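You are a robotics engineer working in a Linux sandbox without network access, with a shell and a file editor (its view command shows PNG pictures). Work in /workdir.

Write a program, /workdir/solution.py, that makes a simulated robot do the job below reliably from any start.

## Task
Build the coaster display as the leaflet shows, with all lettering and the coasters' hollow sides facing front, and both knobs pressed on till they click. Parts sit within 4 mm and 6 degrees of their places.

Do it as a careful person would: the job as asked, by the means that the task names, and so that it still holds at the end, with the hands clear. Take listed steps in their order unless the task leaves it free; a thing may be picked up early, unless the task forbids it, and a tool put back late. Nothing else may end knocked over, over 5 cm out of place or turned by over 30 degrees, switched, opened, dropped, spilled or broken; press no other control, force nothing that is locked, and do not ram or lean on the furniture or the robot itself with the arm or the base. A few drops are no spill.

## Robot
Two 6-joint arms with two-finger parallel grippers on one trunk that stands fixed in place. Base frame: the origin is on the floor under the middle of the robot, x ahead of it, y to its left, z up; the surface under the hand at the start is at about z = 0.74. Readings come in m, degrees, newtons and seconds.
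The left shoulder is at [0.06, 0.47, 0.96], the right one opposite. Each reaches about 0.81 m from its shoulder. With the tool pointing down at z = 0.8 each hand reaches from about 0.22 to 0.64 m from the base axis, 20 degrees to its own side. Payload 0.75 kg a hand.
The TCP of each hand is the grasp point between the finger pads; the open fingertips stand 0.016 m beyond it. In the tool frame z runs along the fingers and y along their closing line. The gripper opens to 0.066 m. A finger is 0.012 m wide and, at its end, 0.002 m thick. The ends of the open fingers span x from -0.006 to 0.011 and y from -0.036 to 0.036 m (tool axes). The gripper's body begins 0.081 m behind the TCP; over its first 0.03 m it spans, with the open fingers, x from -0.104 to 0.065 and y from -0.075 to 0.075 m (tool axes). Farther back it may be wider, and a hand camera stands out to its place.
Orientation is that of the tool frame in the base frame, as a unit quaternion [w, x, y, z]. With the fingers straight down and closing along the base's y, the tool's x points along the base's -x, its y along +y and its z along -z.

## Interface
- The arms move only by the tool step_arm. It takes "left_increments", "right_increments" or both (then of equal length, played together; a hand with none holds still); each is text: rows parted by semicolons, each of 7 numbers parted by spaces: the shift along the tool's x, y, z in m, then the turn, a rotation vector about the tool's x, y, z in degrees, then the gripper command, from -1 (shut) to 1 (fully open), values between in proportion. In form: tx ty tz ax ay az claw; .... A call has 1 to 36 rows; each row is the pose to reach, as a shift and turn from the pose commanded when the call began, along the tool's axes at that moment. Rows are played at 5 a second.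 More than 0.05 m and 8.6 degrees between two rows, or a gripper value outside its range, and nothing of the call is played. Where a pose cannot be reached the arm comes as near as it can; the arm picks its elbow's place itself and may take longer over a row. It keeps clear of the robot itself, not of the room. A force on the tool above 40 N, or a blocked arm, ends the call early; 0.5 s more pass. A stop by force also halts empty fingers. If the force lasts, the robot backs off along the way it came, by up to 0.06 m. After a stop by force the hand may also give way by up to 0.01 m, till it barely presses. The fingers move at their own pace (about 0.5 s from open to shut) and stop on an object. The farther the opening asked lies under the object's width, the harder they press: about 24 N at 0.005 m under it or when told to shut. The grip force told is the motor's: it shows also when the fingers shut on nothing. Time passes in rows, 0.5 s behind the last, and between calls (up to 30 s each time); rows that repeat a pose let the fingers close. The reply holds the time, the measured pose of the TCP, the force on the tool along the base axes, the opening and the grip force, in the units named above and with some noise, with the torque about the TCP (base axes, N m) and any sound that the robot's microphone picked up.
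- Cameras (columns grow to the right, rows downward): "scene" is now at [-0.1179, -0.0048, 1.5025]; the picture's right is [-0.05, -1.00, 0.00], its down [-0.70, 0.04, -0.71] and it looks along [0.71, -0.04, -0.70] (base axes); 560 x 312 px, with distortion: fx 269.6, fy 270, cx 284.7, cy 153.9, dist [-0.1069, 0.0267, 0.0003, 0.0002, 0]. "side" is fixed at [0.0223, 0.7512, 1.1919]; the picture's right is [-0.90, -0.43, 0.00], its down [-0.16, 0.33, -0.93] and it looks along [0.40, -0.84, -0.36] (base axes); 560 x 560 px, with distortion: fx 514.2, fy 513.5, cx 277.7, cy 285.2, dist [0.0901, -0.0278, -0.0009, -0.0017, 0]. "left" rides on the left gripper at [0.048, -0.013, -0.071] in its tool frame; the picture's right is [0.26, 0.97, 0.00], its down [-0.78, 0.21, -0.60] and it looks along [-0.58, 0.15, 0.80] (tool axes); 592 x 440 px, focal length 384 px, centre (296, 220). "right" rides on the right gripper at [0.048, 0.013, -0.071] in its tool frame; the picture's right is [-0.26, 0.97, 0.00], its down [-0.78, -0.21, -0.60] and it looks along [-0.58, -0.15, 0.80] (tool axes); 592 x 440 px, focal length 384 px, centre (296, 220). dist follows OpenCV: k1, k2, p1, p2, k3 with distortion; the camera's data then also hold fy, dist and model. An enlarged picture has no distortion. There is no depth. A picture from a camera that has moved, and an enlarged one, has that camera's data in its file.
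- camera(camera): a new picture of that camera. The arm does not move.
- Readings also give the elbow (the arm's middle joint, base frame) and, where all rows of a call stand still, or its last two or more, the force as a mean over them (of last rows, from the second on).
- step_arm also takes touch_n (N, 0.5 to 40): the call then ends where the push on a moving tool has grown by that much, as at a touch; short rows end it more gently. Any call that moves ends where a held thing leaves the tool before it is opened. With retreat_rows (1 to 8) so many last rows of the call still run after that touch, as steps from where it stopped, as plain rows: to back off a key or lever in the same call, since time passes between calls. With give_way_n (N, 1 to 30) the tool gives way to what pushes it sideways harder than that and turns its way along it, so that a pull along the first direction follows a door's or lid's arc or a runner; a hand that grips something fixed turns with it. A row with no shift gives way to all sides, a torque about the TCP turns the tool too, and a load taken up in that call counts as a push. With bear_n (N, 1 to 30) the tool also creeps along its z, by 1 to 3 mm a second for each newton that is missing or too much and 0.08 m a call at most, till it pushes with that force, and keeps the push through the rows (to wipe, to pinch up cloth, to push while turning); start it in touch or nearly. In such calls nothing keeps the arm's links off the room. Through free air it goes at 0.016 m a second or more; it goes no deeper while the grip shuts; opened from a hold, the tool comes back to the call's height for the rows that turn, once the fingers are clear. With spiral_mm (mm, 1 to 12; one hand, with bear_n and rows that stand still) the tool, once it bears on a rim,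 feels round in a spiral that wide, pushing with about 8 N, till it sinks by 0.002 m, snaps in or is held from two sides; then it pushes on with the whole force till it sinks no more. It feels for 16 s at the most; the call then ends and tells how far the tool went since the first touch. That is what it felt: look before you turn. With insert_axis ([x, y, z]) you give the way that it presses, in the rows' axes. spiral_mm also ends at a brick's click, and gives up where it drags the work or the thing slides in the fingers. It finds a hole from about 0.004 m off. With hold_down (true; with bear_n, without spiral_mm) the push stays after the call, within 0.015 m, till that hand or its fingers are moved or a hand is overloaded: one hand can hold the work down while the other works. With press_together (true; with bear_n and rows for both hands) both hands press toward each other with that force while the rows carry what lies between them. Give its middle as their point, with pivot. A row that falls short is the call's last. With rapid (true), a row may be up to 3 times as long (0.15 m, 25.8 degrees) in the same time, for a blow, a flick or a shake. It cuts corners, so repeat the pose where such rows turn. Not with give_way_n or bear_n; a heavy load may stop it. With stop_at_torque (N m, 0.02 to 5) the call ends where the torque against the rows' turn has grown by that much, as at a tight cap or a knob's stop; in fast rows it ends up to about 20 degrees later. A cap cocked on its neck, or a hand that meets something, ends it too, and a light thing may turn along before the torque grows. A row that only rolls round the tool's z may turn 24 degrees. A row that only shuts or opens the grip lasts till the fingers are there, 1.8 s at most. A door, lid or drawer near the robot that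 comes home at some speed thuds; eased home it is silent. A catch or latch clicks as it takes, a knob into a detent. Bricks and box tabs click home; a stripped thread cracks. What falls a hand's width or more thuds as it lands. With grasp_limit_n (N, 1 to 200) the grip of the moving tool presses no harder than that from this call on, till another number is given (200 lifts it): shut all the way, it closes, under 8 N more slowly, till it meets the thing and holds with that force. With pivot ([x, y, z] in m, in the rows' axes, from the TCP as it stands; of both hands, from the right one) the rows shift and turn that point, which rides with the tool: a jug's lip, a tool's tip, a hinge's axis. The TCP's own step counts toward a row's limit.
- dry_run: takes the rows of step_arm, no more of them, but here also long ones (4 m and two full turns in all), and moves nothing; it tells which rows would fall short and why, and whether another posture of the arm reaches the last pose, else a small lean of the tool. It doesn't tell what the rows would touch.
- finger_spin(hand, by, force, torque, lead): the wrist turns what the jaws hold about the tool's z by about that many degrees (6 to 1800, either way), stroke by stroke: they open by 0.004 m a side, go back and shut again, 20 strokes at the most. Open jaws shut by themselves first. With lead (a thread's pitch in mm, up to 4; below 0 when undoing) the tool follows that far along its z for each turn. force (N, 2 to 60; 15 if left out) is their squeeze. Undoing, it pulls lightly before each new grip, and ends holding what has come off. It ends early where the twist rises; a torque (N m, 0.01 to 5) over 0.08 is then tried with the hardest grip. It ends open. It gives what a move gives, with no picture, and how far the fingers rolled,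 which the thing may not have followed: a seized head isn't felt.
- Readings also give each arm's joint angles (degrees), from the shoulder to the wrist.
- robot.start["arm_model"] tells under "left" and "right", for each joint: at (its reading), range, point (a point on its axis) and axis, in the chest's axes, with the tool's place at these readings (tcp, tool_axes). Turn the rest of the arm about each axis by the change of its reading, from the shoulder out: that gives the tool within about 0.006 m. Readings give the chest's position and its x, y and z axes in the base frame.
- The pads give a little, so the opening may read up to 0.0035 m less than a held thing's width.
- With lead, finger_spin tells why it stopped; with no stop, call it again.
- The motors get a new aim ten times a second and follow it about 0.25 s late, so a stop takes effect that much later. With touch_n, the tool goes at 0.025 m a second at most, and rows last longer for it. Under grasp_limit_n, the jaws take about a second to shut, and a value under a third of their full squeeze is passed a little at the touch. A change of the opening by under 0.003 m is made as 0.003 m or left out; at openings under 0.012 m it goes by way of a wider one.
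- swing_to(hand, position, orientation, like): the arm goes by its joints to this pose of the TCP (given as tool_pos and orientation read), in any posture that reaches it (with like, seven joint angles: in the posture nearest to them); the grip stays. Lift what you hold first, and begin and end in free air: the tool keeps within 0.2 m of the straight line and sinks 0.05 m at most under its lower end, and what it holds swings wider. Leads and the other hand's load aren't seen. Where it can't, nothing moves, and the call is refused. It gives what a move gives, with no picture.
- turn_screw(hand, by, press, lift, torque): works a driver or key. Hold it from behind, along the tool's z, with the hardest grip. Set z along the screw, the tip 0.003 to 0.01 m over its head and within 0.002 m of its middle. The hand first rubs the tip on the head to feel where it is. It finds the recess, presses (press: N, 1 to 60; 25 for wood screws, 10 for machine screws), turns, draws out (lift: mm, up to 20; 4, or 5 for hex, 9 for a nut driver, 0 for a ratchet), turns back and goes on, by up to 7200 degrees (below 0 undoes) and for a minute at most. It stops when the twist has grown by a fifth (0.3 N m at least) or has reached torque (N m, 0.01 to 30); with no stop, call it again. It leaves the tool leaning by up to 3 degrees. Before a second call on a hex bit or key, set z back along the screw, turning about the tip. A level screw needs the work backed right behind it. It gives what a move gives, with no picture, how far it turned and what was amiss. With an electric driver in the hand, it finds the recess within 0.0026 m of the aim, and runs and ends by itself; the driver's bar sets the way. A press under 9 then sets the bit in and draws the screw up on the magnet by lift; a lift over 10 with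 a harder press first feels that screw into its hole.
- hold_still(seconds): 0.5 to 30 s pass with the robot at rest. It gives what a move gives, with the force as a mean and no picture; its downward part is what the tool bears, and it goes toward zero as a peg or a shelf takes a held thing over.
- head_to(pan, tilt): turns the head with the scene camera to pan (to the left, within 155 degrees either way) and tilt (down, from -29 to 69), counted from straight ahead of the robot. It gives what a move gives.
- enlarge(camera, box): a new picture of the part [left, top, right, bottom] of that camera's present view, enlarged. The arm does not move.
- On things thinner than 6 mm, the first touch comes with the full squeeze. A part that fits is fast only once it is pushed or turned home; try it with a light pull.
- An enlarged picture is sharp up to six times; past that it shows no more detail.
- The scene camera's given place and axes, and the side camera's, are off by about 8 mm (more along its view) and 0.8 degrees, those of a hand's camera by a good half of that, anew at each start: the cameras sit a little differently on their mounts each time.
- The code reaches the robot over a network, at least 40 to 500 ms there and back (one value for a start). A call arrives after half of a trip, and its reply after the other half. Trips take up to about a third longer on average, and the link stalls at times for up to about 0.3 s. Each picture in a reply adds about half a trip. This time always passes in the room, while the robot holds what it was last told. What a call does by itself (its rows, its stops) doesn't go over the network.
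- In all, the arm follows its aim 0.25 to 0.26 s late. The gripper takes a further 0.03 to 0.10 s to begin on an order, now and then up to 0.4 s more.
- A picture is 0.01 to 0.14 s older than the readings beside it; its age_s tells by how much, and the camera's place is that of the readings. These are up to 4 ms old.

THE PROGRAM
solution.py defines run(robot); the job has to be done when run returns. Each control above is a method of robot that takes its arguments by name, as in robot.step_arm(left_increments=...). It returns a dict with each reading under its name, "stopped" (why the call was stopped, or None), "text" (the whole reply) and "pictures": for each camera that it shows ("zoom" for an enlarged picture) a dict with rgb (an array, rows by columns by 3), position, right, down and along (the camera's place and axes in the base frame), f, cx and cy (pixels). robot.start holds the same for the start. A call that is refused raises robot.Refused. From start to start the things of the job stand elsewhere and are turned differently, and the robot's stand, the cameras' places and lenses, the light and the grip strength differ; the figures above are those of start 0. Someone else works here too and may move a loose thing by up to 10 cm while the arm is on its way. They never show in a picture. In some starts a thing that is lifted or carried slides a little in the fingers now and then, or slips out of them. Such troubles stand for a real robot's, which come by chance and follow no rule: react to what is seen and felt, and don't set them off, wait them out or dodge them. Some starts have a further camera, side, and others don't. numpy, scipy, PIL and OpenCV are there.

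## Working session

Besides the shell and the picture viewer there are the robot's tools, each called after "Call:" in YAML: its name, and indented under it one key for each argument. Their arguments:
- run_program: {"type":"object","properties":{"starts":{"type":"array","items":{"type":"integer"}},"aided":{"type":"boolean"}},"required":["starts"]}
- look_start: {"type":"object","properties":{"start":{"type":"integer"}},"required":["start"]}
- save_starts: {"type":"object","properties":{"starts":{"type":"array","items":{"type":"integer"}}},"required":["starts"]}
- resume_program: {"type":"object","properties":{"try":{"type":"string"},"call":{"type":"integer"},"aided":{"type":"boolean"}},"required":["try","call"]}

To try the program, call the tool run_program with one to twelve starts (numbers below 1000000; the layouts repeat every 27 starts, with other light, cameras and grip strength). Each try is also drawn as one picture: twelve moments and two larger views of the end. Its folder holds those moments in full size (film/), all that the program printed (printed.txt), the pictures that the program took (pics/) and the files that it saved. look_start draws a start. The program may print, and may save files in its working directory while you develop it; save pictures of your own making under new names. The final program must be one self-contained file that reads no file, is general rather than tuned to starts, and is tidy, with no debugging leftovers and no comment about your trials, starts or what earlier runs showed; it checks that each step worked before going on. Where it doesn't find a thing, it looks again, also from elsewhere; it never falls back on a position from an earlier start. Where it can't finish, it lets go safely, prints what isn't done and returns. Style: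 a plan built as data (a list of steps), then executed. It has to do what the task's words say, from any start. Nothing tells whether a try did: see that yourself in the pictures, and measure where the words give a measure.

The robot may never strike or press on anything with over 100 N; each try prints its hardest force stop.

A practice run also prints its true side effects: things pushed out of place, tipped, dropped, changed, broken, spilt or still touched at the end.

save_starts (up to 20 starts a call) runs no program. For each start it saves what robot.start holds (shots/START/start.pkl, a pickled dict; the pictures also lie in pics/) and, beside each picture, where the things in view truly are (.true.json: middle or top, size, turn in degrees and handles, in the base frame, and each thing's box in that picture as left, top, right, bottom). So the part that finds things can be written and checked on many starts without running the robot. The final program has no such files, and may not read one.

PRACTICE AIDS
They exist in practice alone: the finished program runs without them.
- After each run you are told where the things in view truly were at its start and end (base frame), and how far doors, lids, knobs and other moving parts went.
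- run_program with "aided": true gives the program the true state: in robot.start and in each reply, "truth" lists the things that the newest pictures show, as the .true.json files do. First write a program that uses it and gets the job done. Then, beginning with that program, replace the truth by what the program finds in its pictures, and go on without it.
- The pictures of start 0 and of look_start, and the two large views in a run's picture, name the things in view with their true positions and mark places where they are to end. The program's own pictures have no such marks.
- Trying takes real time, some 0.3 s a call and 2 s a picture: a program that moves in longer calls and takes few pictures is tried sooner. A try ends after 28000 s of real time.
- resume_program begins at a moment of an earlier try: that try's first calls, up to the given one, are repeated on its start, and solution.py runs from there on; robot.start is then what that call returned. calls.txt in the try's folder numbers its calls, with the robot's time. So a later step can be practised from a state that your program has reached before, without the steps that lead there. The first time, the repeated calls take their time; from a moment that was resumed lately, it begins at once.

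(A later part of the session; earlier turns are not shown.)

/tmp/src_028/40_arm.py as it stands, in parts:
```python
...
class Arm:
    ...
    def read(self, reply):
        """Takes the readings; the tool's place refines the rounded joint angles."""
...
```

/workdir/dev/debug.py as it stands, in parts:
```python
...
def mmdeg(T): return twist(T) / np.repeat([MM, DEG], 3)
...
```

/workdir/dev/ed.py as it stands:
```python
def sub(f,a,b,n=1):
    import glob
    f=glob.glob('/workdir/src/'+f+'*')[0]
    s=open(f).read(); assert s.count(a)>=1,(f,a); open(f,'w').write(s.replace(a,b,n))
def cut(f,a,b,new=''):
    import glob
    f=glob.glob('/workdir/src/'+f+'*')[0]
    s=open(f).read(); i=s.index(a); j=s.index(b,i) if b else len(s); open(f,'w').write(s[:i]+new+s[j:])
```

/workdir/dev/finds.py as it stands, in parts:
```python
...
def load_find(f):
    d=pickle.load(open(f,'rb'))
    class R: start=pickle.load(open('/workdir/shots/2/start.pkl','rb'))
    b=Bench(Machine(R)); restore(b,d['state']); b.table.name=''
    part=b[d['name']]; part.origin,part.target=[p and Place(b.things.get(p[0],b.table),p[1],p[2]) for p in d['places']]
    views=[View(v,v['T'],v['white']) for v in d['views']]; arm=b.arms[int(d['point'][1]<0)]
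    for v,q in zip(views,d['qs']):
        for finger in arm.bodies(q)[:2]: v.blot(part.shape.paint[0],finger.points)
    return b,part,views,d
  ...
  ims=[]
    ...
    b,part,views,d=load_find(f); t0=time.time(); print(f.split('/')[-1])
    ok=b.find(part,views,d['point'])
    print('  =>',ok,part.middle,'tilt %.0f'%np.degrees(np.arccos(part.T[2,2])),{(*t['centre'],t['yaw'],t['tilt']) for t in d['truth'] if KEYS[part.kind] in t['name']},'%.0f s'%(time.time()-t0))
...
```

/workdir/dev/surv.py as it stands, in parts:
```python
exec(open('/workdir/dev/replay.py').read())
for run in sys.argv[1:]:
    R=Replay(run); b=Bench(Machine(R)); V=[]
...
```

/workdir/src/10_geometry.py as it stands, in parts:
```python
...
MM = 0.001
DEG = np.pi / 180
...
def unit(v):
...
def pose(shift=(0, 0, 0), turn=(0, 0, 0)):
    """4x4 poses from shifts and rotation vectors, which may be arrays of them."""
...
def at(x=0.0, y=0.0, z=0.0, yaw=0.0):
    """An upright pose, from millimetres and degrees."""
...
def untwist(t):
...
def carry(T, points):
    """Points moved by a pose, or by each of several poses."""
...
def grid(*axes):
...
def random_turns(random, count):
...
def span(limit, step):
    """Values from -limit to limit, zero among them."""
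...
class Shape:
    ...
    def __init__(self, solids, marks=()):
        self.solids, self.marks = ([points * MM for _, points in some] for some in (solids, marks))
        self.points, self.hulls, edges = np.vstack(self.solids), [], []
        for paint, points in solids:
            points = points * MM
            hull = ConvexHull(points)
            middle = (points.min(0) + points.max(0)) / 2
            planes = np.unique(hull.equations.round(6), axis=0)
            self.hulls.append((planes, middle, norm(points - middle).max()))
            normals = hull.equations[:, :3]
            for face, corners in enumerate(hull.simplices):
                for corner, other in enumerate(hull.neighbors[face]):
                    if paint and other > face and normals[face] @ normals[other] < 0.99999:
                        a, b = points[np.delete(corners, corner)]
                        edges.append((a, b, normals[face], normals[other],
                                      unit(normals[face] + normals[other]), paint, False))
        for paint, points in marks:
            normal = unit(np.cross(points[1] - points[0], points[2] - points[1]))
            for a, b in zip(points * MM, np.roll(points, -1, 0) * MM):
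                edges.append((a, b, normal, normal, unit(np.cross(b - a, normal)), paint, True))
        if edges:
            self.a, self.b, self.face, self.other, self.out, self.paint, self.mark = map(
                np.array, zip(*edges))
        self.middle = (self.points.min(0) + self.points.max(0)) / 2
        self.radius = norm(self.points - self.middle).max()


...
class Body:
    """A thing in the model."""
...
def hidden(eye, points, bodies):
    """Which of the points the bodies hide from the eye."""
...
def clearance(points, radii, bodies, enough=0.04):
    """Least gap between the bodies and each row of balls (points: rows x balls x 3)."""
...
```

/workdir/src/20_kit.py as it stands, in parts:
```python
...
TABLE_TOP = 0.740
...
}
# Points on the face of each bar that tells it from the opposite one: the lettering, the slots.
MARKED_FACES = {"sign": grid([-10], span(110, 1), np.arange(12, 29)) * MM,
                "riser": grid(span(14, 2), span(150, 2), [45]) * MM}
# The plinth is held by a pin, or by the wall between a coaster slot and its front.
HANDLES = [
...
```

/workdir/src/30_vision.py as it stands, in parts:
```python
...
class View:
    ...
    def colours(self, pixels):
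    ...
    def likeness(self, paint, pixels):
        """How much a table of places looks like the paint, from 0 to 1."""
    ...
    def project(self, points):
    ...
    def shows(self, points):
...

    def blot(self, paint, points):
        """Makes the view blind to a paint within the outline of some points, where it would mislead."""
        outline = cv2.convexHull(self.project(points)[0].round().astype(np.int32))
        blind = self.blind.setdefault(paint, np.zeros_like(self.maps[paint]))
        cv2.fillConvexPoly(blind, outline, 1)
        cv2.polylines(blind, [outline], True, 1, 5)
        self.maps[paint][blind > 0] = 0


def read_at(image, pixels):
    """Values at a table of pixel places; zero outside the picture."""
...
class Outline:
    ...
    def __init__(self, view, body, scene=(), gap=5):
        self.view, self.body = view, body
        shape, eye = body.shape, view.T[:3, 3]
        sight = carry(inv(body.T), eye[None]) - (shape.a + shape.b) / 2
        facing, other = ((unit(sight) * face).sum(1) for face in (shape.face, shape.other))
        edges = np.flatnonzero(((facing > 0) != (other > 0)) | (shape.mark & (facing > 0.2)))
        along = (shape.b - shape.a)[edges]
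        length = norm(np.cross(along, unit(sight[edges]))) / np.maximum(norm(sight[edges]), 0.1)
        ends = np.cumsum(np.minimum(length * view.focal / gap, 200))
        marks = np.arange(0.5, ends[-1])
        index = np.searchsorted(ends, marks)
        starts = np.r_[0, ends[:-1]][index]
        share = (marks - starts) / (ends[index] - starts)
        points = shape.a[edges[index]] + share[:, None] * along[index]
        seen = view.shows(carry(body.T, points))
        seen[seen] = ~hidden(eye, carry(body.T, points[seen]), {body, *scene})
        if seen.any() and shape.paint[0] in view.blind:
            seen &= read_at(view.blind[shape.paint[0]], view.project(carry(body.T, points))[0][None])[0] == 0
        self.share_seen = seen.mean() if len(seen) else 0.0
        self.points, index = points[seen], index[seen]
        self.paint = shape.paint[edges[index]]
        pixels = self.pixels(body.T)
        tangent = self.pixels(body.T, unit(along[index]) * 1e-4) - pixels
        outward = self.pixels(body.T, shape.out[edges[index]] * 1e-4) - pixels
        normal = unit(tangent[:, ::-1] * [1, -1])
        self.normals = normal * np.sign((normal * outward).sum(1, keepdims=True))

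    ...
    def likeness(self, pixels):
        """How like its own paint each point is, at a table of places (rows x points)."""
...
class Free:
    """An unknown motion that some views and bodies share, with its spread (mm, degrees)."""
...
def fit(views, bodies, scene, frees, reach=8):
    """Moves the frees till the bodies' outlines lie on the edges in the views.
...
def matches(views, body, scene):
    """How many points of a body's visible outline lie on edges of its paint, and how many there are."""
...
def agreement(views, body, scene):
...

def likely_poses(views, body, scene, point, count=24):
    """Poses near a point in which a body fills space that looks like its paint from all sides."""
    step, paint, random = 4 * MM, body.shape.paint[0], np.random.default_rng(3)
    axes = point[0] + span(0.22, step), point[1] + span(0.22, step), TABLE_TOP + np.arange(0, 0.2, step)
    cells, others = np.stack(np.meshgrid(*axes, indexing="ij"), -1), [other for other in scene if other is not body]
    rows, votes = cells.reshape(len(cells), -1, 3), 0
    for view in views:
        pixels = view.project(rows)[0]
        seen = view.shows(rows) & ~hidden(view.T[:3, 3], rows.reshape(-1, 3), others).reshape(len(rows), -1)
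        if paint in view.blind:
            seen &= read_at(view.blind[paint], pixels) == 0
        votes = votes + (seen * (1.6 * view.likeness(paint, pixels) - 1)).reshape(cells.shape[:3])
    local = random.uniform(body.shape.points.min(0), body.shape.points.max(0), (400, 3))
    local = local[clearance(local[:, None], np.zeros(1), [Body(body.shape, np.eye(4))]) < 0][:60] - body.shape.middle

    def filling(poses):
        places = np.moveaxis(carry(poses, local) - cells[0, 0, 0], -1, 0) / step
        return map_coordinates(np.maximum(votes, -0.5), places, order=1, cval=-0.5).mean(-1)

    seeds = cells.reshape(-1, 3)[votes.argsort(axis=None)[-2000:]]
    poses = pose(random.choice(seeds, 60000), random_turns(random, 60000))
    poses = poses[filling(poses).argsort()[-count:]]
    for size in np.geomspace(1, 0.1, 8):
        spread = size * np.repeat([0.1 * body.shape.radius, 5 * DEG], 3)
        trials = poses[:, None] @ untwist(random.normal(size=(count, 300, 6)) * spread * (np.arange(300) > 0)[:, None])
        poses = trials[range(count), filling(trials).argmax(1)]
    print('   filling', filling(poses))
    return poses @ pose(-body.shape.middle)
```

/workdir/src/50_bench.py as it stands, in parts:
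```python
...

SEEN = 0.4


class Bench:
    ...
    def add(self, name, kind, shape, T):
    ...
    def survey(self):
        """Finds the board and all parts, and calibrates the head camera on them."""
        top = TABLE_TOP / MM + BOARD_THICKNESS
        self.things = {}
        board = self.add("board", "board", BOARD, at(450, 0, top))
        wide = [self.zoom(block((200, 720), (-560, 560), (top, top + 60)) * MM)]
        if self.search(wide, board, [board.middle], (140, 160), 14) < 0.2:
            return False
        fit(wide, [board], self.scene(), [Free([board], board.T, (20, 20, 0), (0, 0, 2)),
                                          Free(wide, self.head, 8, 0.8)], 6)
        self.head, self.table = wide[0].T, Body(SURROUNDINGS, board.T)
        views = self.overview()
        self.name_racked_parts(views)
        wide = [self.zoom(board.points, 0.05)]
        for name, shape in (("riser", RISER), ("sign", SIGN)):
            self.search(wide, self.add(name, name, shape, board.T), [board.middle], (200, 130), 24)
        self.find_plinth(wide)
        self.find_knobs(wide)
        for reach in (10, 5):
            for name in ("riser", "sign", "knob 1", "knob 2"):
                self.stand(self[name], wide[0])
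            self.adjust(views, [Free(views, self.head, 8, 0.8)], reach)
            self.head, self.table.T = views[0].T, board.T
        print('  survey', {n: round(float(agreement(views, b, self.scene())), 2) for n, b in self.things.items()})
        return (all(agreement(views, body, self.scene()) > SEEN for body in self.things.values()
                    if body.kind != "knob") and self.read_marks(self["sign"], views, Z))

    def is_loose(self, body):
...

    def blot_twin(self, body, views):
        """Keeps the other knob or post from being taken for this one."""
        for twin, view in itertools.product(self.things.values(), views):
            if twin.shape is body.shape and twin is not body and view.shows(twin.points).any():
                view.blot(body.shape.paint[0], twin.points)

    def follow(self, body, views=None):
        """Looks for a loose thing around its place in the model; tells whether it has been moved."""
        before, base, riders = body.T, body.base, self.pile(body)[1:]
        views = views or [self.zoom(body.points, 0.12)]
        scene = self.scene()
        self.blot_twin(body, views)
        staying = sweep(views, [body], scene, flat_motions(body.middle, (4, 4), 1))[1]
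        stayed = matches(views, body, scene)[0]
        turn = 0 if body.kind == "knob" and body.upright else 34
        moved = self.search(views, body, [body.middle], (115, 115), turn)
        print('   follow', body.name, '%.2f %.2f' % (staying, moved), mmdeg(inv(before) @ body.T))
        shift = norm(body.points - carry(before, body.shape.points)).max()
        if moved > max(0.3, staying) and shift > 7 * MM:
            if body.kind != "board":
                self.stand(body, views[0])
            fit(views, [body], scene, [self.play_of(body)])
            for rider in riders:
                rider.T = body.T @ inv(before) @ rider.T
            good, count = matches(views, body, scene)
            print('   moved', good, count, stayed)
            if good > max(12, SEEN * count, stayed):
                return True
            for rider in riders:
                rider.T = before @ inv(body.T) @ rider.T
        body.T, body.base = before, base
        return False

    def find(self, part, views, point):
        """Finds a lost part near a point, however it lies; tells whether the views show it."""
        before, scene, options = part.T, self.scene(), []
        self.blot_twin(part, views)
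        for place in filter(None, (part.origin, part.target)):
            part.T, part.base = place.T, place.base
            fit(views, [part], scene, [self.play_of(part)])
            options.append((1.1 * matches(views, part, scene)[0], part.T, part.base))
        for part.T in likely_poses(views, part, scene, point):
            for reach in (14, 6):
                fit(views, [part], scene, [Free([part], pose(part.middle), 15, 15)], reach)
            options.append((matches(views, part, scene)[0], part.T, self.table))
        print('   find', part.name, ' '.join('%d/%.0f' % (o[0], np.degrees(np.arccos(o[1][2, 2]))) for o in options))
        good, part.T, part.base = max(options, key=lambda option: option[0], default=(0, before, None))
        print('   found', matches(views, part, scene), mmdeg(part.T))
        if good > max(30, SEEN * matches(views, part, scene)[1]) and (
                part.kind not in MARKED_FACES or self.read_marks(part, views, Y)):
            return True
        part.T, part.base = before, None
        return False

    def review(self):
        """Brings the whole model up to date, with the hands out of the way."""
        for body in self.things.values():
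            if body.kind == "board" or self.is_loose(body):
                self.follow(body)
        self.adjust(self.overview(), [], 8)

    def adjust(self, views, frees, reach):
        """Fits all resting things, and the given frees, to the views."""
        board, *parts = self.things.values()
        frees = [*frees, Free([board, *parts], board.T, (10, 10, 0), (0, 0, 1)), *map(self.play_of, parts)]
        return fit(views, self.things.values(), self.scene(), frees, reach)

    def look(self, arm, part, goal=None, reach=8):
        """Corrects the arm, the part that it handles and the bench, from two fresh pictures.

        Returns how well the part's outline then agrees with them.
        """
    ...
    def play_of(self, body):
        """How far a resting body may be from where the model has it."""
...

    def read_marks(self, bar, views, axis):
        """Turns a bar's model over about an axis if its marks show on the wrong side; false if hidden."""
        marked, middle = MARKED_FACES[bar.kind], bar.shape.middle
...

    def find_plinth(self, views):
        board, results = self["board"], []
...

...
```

View /workdir/dev/a.png

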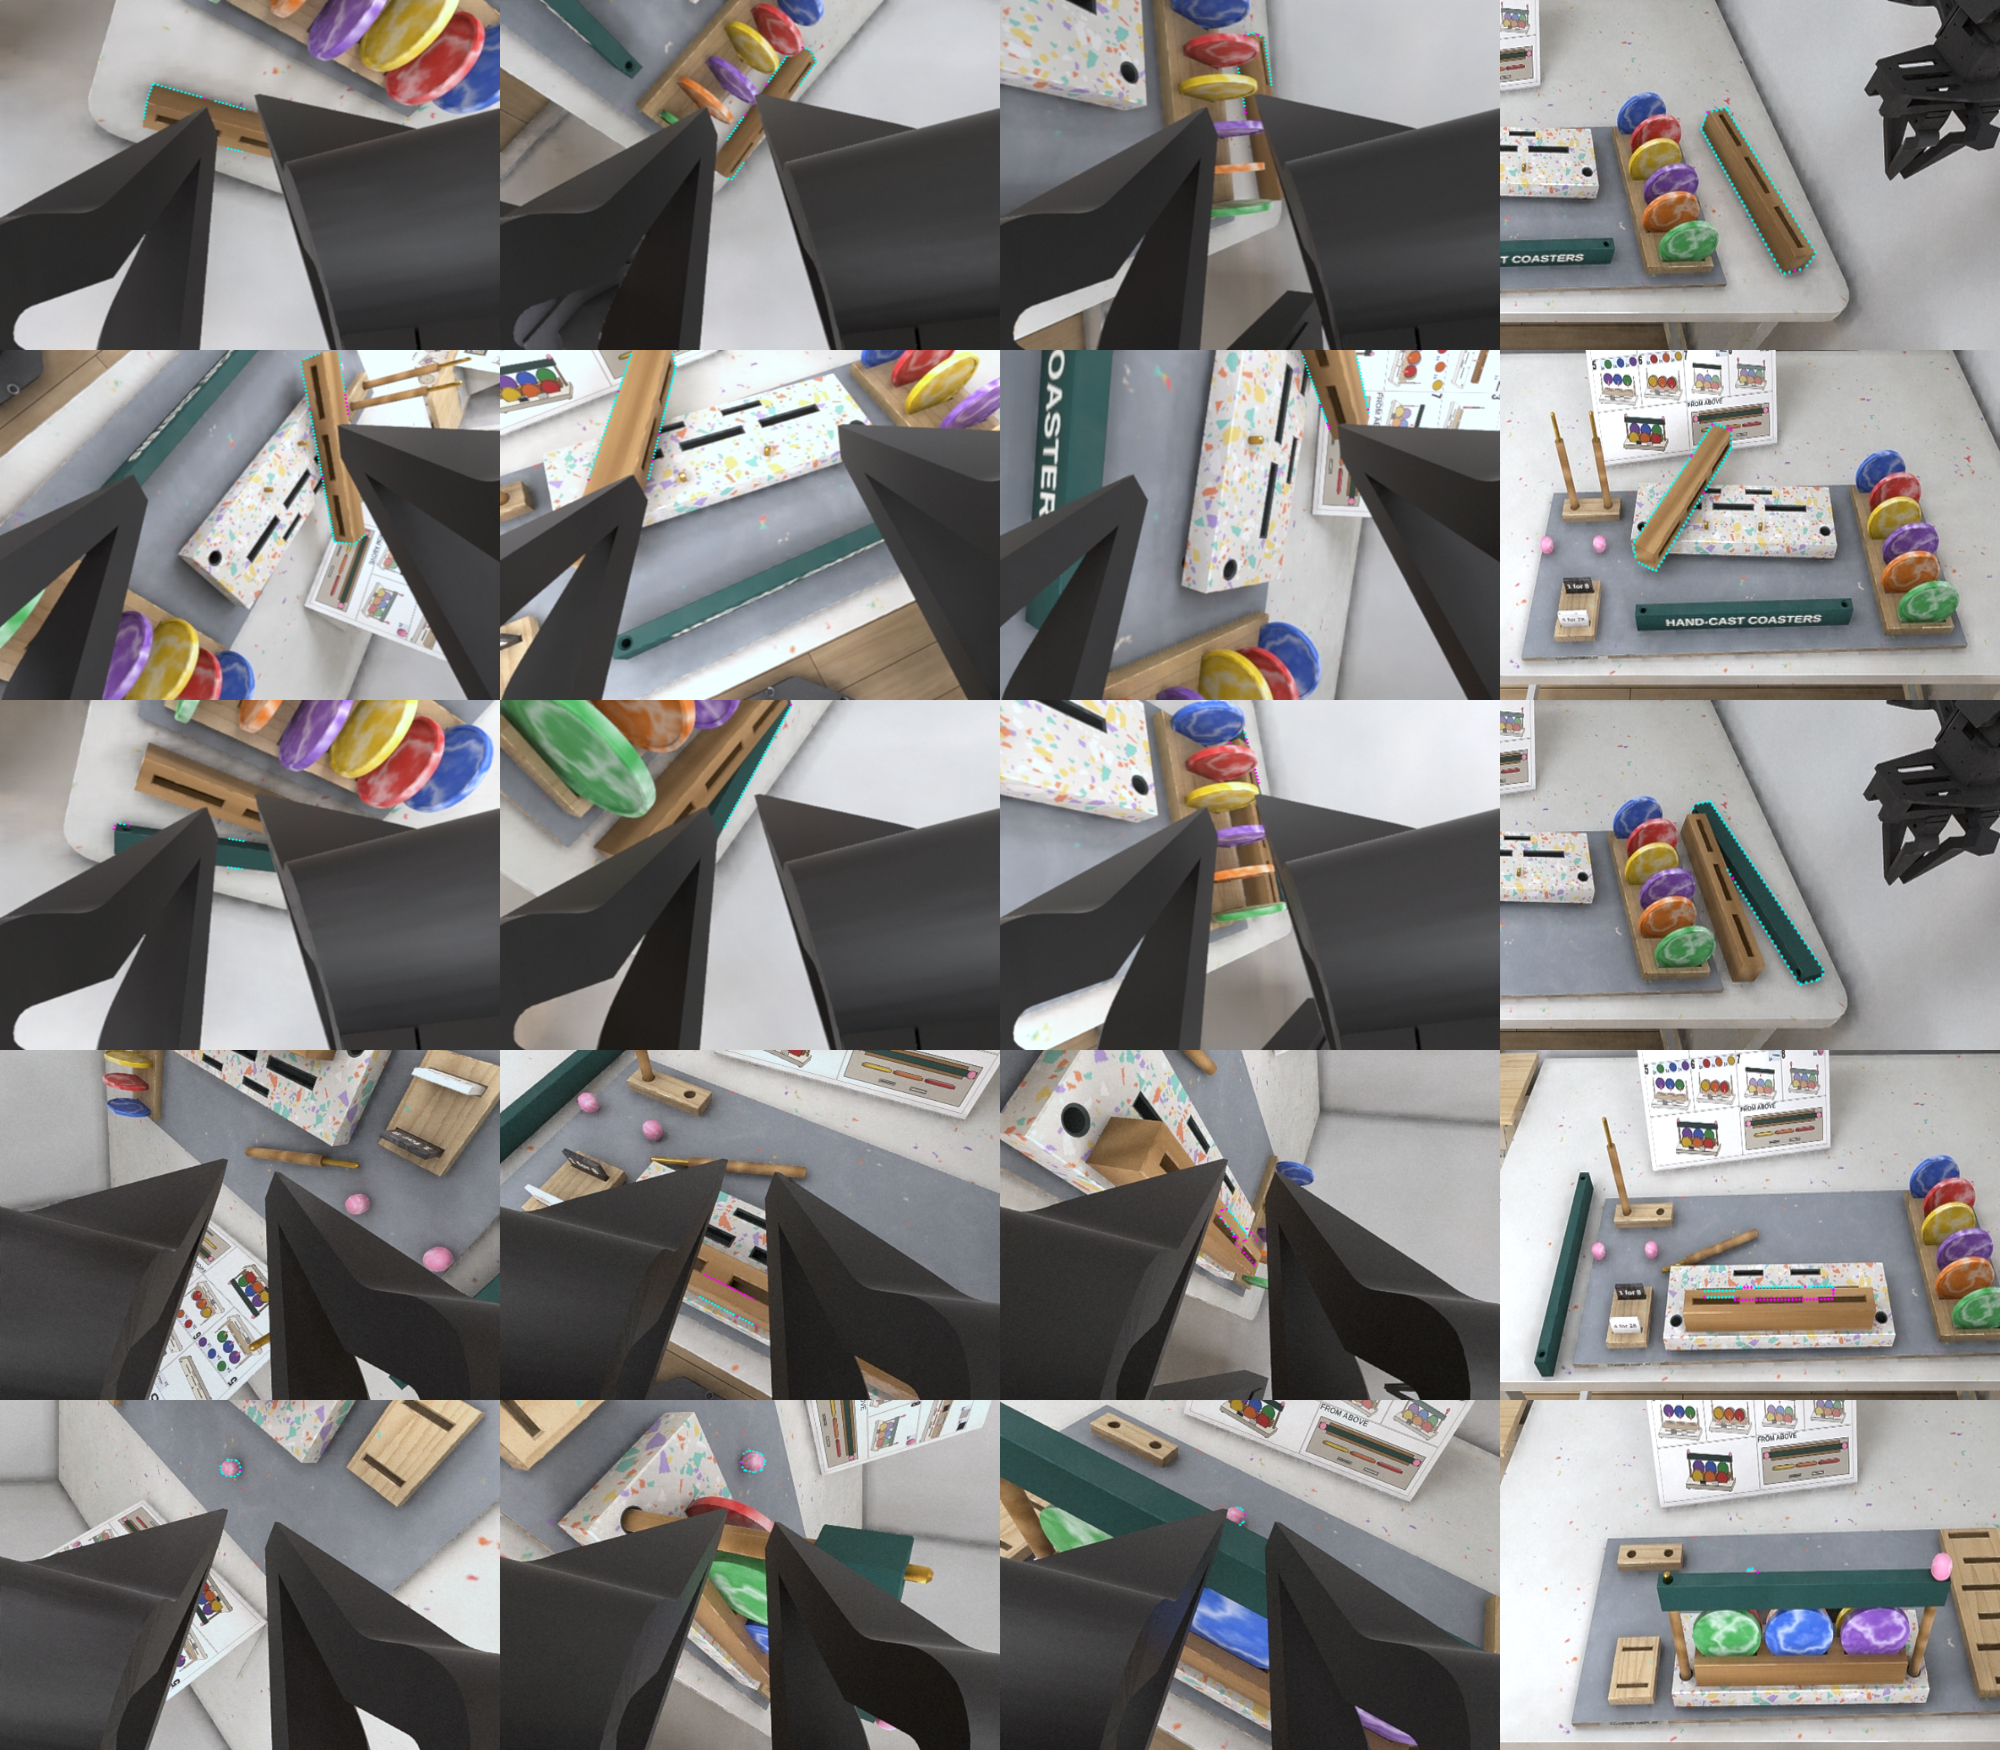

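```bash
cd /workdir; python - <<'E'
exec(open('/workdir/dev/ed.py').read())
sub('10','''        self.points, self.hulls, edges = np.vstack(self.solids), [], []
''','''        self.paints = [paint for paint, _ in solids]
        self.points, self.hulls, edges = np.vstack(self.solids), [], []
''')
cut('20','# Points on the face of each bar','# The plinth is held','''# The face of each bar that tells it from the others: points that its lettering or its slots
# make lighter and darker (mm), and the least ratio of their brightness.
SLOT_SPAN = np.add.outer([-106, 0, 106], span(34, 1)).ravel()
MARKED_FACES = {
    "sign": (grid([-10], span(100, 1), range(14, 27, 2)), grid([-10], span(100, 1), (4, 5, 35, 36)), 1.45),
    "riser": (grid((-15, -13, 13, 15), SLOT_SPAN, [45]), grid(span(4, 2), SLOT_SPAN, [45]), 1.25),
}
''')
cut('50','    def blot_twin','    def follow','''    def blot_alike(self, body, views):
        """Keeps other things of the same paint from being taken for a body."""
        for other, view in itertools.product(self.things.values(), views):
            for paint, solid in zip(other.shape.paints, other.shape.solids):
                points = carry(other.T, solid)
                if other is not body and paint and paint == body.shape.paints[0] and view.shows(points).any():
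                    view.blot(paint, points)

''')
sub('50','self.blot_twin(body, views)','self.blot_alike(body, views)')
cut('50','    def find(self','    def review','''    def find(self, part, views, point):
        """Finds a lost part near a point, however it lies; tells whether the views show it.

        A part that looks the same turned end for end is taken to have turned less than halfway.
        """
        before, scene, options = part.T, self.scene(), []
        self.blot_alike(part, views)

        def consider(T, base, freedom, favour=1.0):
            part.T, part.base = T, base
            for reach in (14, 6):
                fit(views, [part], scene, [freedom()], reach)
            good, count = matches(views, part, scene)
            favour += np.clip(self.marks_seen(part, views), -0.25, 0.25)
            options.append((favour * (good - 0.3 * count), part.T, base))

        def loosely(turn):
            return lambda: Free([part], pose(part.middle), 15, turn)

        axis = X if part.kind == "coaster" else Y
        for T in likely_poses(views, part, scene, point):
            consider(T @ at(yaw=180 * (T[:3, :3] @ axis @ before[:3, :3] @ axis < 0)), self.table, loosely(15))
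        part.T = max(options, key=lambda option: option[0])[1]
        level = pose(part.middle, Z * np.arctan2(-part.T[0, 1], part.T[1, 1]))
        for roll in (0, 90, 180, 270):
            consider(level @ pose(turn=Y * roll * DEG) @ pose(-part.shape.middle), self.table,
                     loosely(1 if part.kind == "knob" else 4), 1.05 if roll else 1.15)
        for place in filter(None, (part.origin, part.target)):
            consider(place.T, place.base, lambda: self.play_of(part), 1.15)
        print('   find', part.name, ' '.join('%d/%.0f' % (o[0], np.degrees(np.arccos(min(1, o[1][2, 2])))) for o in options))
        _, part.T, part.base = max(options, key=lambda option: option[0])
        good, count = matches(views, part, scene)
        print('   found', good, count, self.marks_seen(part, views), mmdeg(part.T))
        if good < max(40, 0.6 * count):
            part.T, part.base = before, None
        return part.base is not None

''')
cut('50','    def read_marks','    def find_plinth','''    def marks_seen(self, part, views):
        """Above zero if a bar's lettering or slots show where the model has them, below if they do not."""
        if part.kind not in MARKED_FACES:
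            return 0.0
        *faces, ratio = MARKED_FACES[part.kind]
        faces, vote = [carry(part.T, face * MM) for face in faces], 0.0
        for view in views:
            eye = view.T[:3, 3]
            facing = unit(faces[0].mean(0) - part.middle) @ unit(eye - part.middle)
            seen = [face[view.sees(face, part.shape.paints[0], self.scene())] for face in faces]
            share = min(len(some) / len(face) for some, face in zip(seen, faces))
            if share > 0.15 and facing > 0.2:
                light, dark = (view.colours(view.project(some)[0][None]).mean() for some in seen)
                vote += np.sign(light - ratio * dark) * facing * share
                if VERBOSE: print('  marks %.2f %.2f %.2f' % (light / dark, facing, share))
        return vote

''')
sub('50','''        return (all(agreement(views, body, self.scene()) > SEEN for body in self.things.values()
                    if body.kind != "knob") and self.read_marks(self["sign"], views, Z))
''','''        lettering = self.marks_seen(self["sign"], views)
        if lettering < 0:
            self["sign"].T = self["sign"].T @ at(yaw=180)
        return abs(lettering) > 0.07 and all(agreement(views, body, self.scene()) > SEEN
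                                             for body in self.things.values() if body.kind != "knob")
''')
sub('50','SEEN = 0.4\n','SEEN = 0.4\nVERBOSE = 0\n')
sub('30','''    def blot(self''','''    def sees(self, points, paint, scene):
        """Which points are in the picture, neither hidden nor where it is blind to the paint."""
        seen = self.shows(points)
        seen[seen] = ~hidden(self.T[:3, 3], points[seen], scene)
        if paint in self.blind:
            columns, rows = self.project(points[seen])[0].round().astype(int).T
            seen[seen] = self.blind[paint][rows, columns] == 0
        return seen

    def blot(self''')
sub('30','''        seen = view.shows(carry(body.T, points))
        seen[seen] = ~hidden(eye, carry(body.T, points[seen]), {body, *scene})
        if seen.any() and shape.paint[0] in view.blind:
            seen &= read_at(view.blind[shape.paint[0]], view.project(carry(body.T, points))[0][None])[0] == 0
        self.share_seen = seen.mean() if len(seen) else 0.0
''','''        seen = view.sees(carry(body.T, points), shape.paints[0], {body, *scene})
''')
cut('30','def likely_poses',None,'''def likely_poses(views, body, scene, point, count=12):
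    """Poses near a point in which a body fills space that looks like its paint from all sides."""
    step, shape, random = 4 * MM, body.shape, np.random.default_rng(3)
    axes = point[0] + span(0.22, step), point[1] + span(0.22, step), TABLE_TOP + np.arange(0, 0.2, step)
    cells, votes = grid(*axes), 0
    for view in views:
        like = view.likeness(shape.paints[0], view.project(cells)[0].reshape(len(axes[0]), -1, 2))
        votes += (1.6 * like.ravel() - 1) * view.sees(cells, shape.paints[0], set(scene) - {body})
    volume = np.maximum(votes, -0.5).reshape([len(axis) for axis in axes])
    inner = random.uniform(shape.points.min(0), shape.points.max(0), (400, 3))
    inner = inner[clearance(inner[:, None], np.zeros(1), [Body(shape, np.eye(4))]) < 0][:60] - shape.middle

    def filling(poses):
        places = np.moveaxis(carry(poses, inner) - cells[0], -1, 0) / step
        return map_coordinates(volume, places, order=1, cval=-0.5).mean(-1)

    poses = pose(random.choice(cells[votes.argsort()[-2000:]], 60000), random_turns(random, 60000))
    poses = poses[filling(poses).argsort()[-count:]]
    for size in np.geomspace(1, 0.1, 8):
        spread = np.outer(np.linspace(0, 2 * size, 300), np.repeat([0.1 * shape.radius, 5 * DEG], 3))
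        trials = poses[:, None] @ untwist(random.normal(size=(count, 300, 6)) * spread)
        poses = trials[range(count), filling(trials).argmax(1)]
    return poses @ pose(-shape.middle)
''')
sub('90','part.shape.paint[0]','part.shape.paints[0]')
E
grep -n "share_seen\|shape.paint\[0\]" src/*.py dev/debug.py; sed -i "s/    ok=b.find(part,views,d\['point'\])/    ok=b.find(part,views,d['point']); VERBOSE=1; b.marks_seen(part,views); VERBOSE=0/" dev/finds.py;  python dev/finds.py 83_ 107_ | cut -c1-200; sed -i 's/^for run in sys/VERBOSE=1\nfor run in sys/' dev/surv.py; python dev/surv.py 027_start56 027_start74 027_start77 027_start80 026_start73 026_start60 | grep -v survey | cut -c1-200
```

```text
028_start107_01.pkl
   find riser 165/179 34/73 121/92 208/3 122/92 167/177 -7/33 4/132 16/108 51/83 28/109 -14/30 233/3 174/87 176/177 129/92 -49/0
   found 242.15686 251 0.9350737950999444 [ 507.6  -578.74  740.43    2.05    2.66  -80.63]
  marks 1.59 0.46 0.46
  marks 1.45 0.36 0.33
  marks 1.82 0.60 1.00
  => True [ 0.51 -0.58  0.76] tilt 3 {(0.529, -0.564, 0.763, 10.0, 0)} 10 s
028_start107_02.pkl
   find riser 314/90 57/64 45/35 320/89 182/8 129/139 189/153 321/89 182/8 48/40 320/89 323/89 218/8 266/91 255/172 334/89 -22/180 -22/180
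   found 374.3204 389 1.566435266412491 [597.47  51.21 810.76  47.52 -79.74  48.05]
  marks 2.43 0.84 0.83
  marks 1.87 0.37 0.67
  marks 2.44 0.82 0.28
  marks 2.22 0.39 1.00
  => True [0.59 0.03 0.81] tilt 89 {(0.602, 0.048, 0.811, 152.0, 90)} 9 s
028_start107_03.pkl
   find sign 86/92 20/80 75/1 116/88 80/121 23/101 101/180 86/92 78/165 64/0 117/87 21/80 91/0 92/92 105/180 122/88 -22/0
   found 174.91763 195 0.0 [ 535.88 -615.02  750.84  -58.97  -73.2   -60.86]
  => True [ 0.53 -0.6   0.75] tilt 88 {(0.555, -0.58, 0.75, -167.0, 90)} 10 s
028_start107_04.pkl
   find post 1 108/91 153/89 157/89 107/91 152/89 104/91 104/91 78/86 154/89 87/91 152/89 152/90 -2/14 163/89 -4/168 89/87 -34/1
   found 226.83823 236 0.0 [557.7   -2.7  756.59 -86.54  52.39  83.69]
  => True [0.52 0.09 0.76] tilt 89 {(0.532, 0.107, 0.757, 24.0, 90), (0.613, 0.288, 0.852, -89.0, 0)} 9 s
028_start107_05.pkl
   find knob 2 35/135 35/58 33/55 41/100 37/8 32/60 36/65 37/16 35/140 43/95 31/131 39/110 39/0 42/90 39/180 42/90 -5/1
   found 62.807842 65 0.0 [538.56  52.02 765.9  107.67 -45.51 100.19]
  => True [0.55 0.04 0.76] tilt 95 {(0.376, -0.205, 0.977, 138.0, 0), (0.565, 0.058, 0.762, -7.0, 0)} 8 s
028_start83_01.pkl
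   find riser 240/91 122/8 166/91 179/89 46/36 173/8 178/88 178/88 240/91 240/91 132/89 179/89 208/8 191/89 245/172 252/91 -20/0
   found 345.28625 350 0.0 [ 441.6  -487.02  760.02   71.99  -68.51   70.66]
  => True [ 0.44 -0.51  0.76] tilt 91 {(0.44, -0.495, 0.76, 4.0, 90)} 9 s
028_start83_02.pkl
   find sign 130/33 173/141 66/145 99/91 135/33 59/13 258/91 58/30 6/26 99/34 157/152 110/34 270/38 341/89 186/142 270/91 -23/0
   found 380.62354 393 1.7332501448874265 [ 435.2  -463.85  749.2   -71.06   67.03   72.33]
  marks 2.15 0.93 0.32
  marks 2.11 0.72 0.79
  marks 2.37 0.58 0.26
  marks 2.24 0.71 1.00
  => True [ 0.43 -0.44  0.75] tilt 89 {(0.431, -0.43, 0.75, 4.0, 90)} 9 s
028_start83_03.pkl
   find sign 98/153 71/26 86/154 129/151 54/29 77/33 81/156 130/152 94/152 92/28 58/168 44/29 128/28 -3/87 135/152 -13/90 345/88
   found 363.25156 389 1.5334558549003214 [ 437.73 -464.78  749.02  -65.77   69.61   67.56]
  marks 2.24 0.93 0.25
  marks 2.09 0.71 0.84
  marks 2.25 0.71 1.00
  => True [ 0.44 -0.44  0.75] tilt 88 {(0.436, -0.431, 0.75, -2.0, 90)} 9 s
028_start83_04.pkl
   find riser 322/89 397/91 295/92 397/91 309/174 309/174 149/161 397/91 397/91 397/91 309/174 397/91 275/6 413/91 324/174 338/89 205/0 -32/0
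   found 464.86823 489 1.2123384812618412 [471.47 455.26 760.89  70.53  69.87 -69.69]
  marks 1.89 0.61 0.71
  marks 2.44 0.83 0.44
  marks 2.00 0.41 1.00
  => True [0.47 0.43 0.76] tilt 91 {(0.453, 0.447, 0.76, 180.0, 90)} 11 s
  marks 2.27 0.51 1.00
027_start56 riser(0 0 0) sign(1 -1 0) plinth(1 0 5) knob1(0 -1 0) knob2(0 -1 1) [0, 0] tilt 0.0 ['board', 'board']
  marks 1.02 0.51 1.00
  marks 1.05 0.50 0.33
  marks 1.05 0.50 1.00
  marks 1.05 0.50 0.25
  marks 1.03 0.50 0.16
027_start74 riser(0 0 1) sign(0 0 0) plinth(0 -1 5) knob1(2 -0 0) knob2(2 -0 0) [0, 179] tilt 0.0 ['board', 'board']
  marks 1.04 0.49 1.00
027_start77 riser(0 1 0) sign(-0 -0 0) plinth(1 1 5) knob1(-3 0 0) knob2(-3 0 0) [0, 170] tilt 0.0 ['board', 'board']
  marks 2.43 0.57 1.00
027_start80 riser(0 1 1) sign(1 1 0) plinth(1 1 5) knob1(3 0 0) knob2(3 0 0) [178, 1] tilt 0.0 ['board', 'board']
  marks 1.05 0.53 1.00
  marks 1.06 0.53 0.18
026_start73 riser(0 1 0) sign(0 0 0) plinth(0 1 5) knob1(0 1 0) knob2(1 0 0) [0, -169] tilt 0.0 ['board', 'board']
  marks 1.04 0.54 1.00
  marks 1.03 0.54 0.25
026_start60 riser(1 0 0) sign(1 0 0) plinth(1 1 5) knob1(0 0 0) knob2(0 1 0) [-1, -178] tilt 0.0 ['board', 'board']
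```

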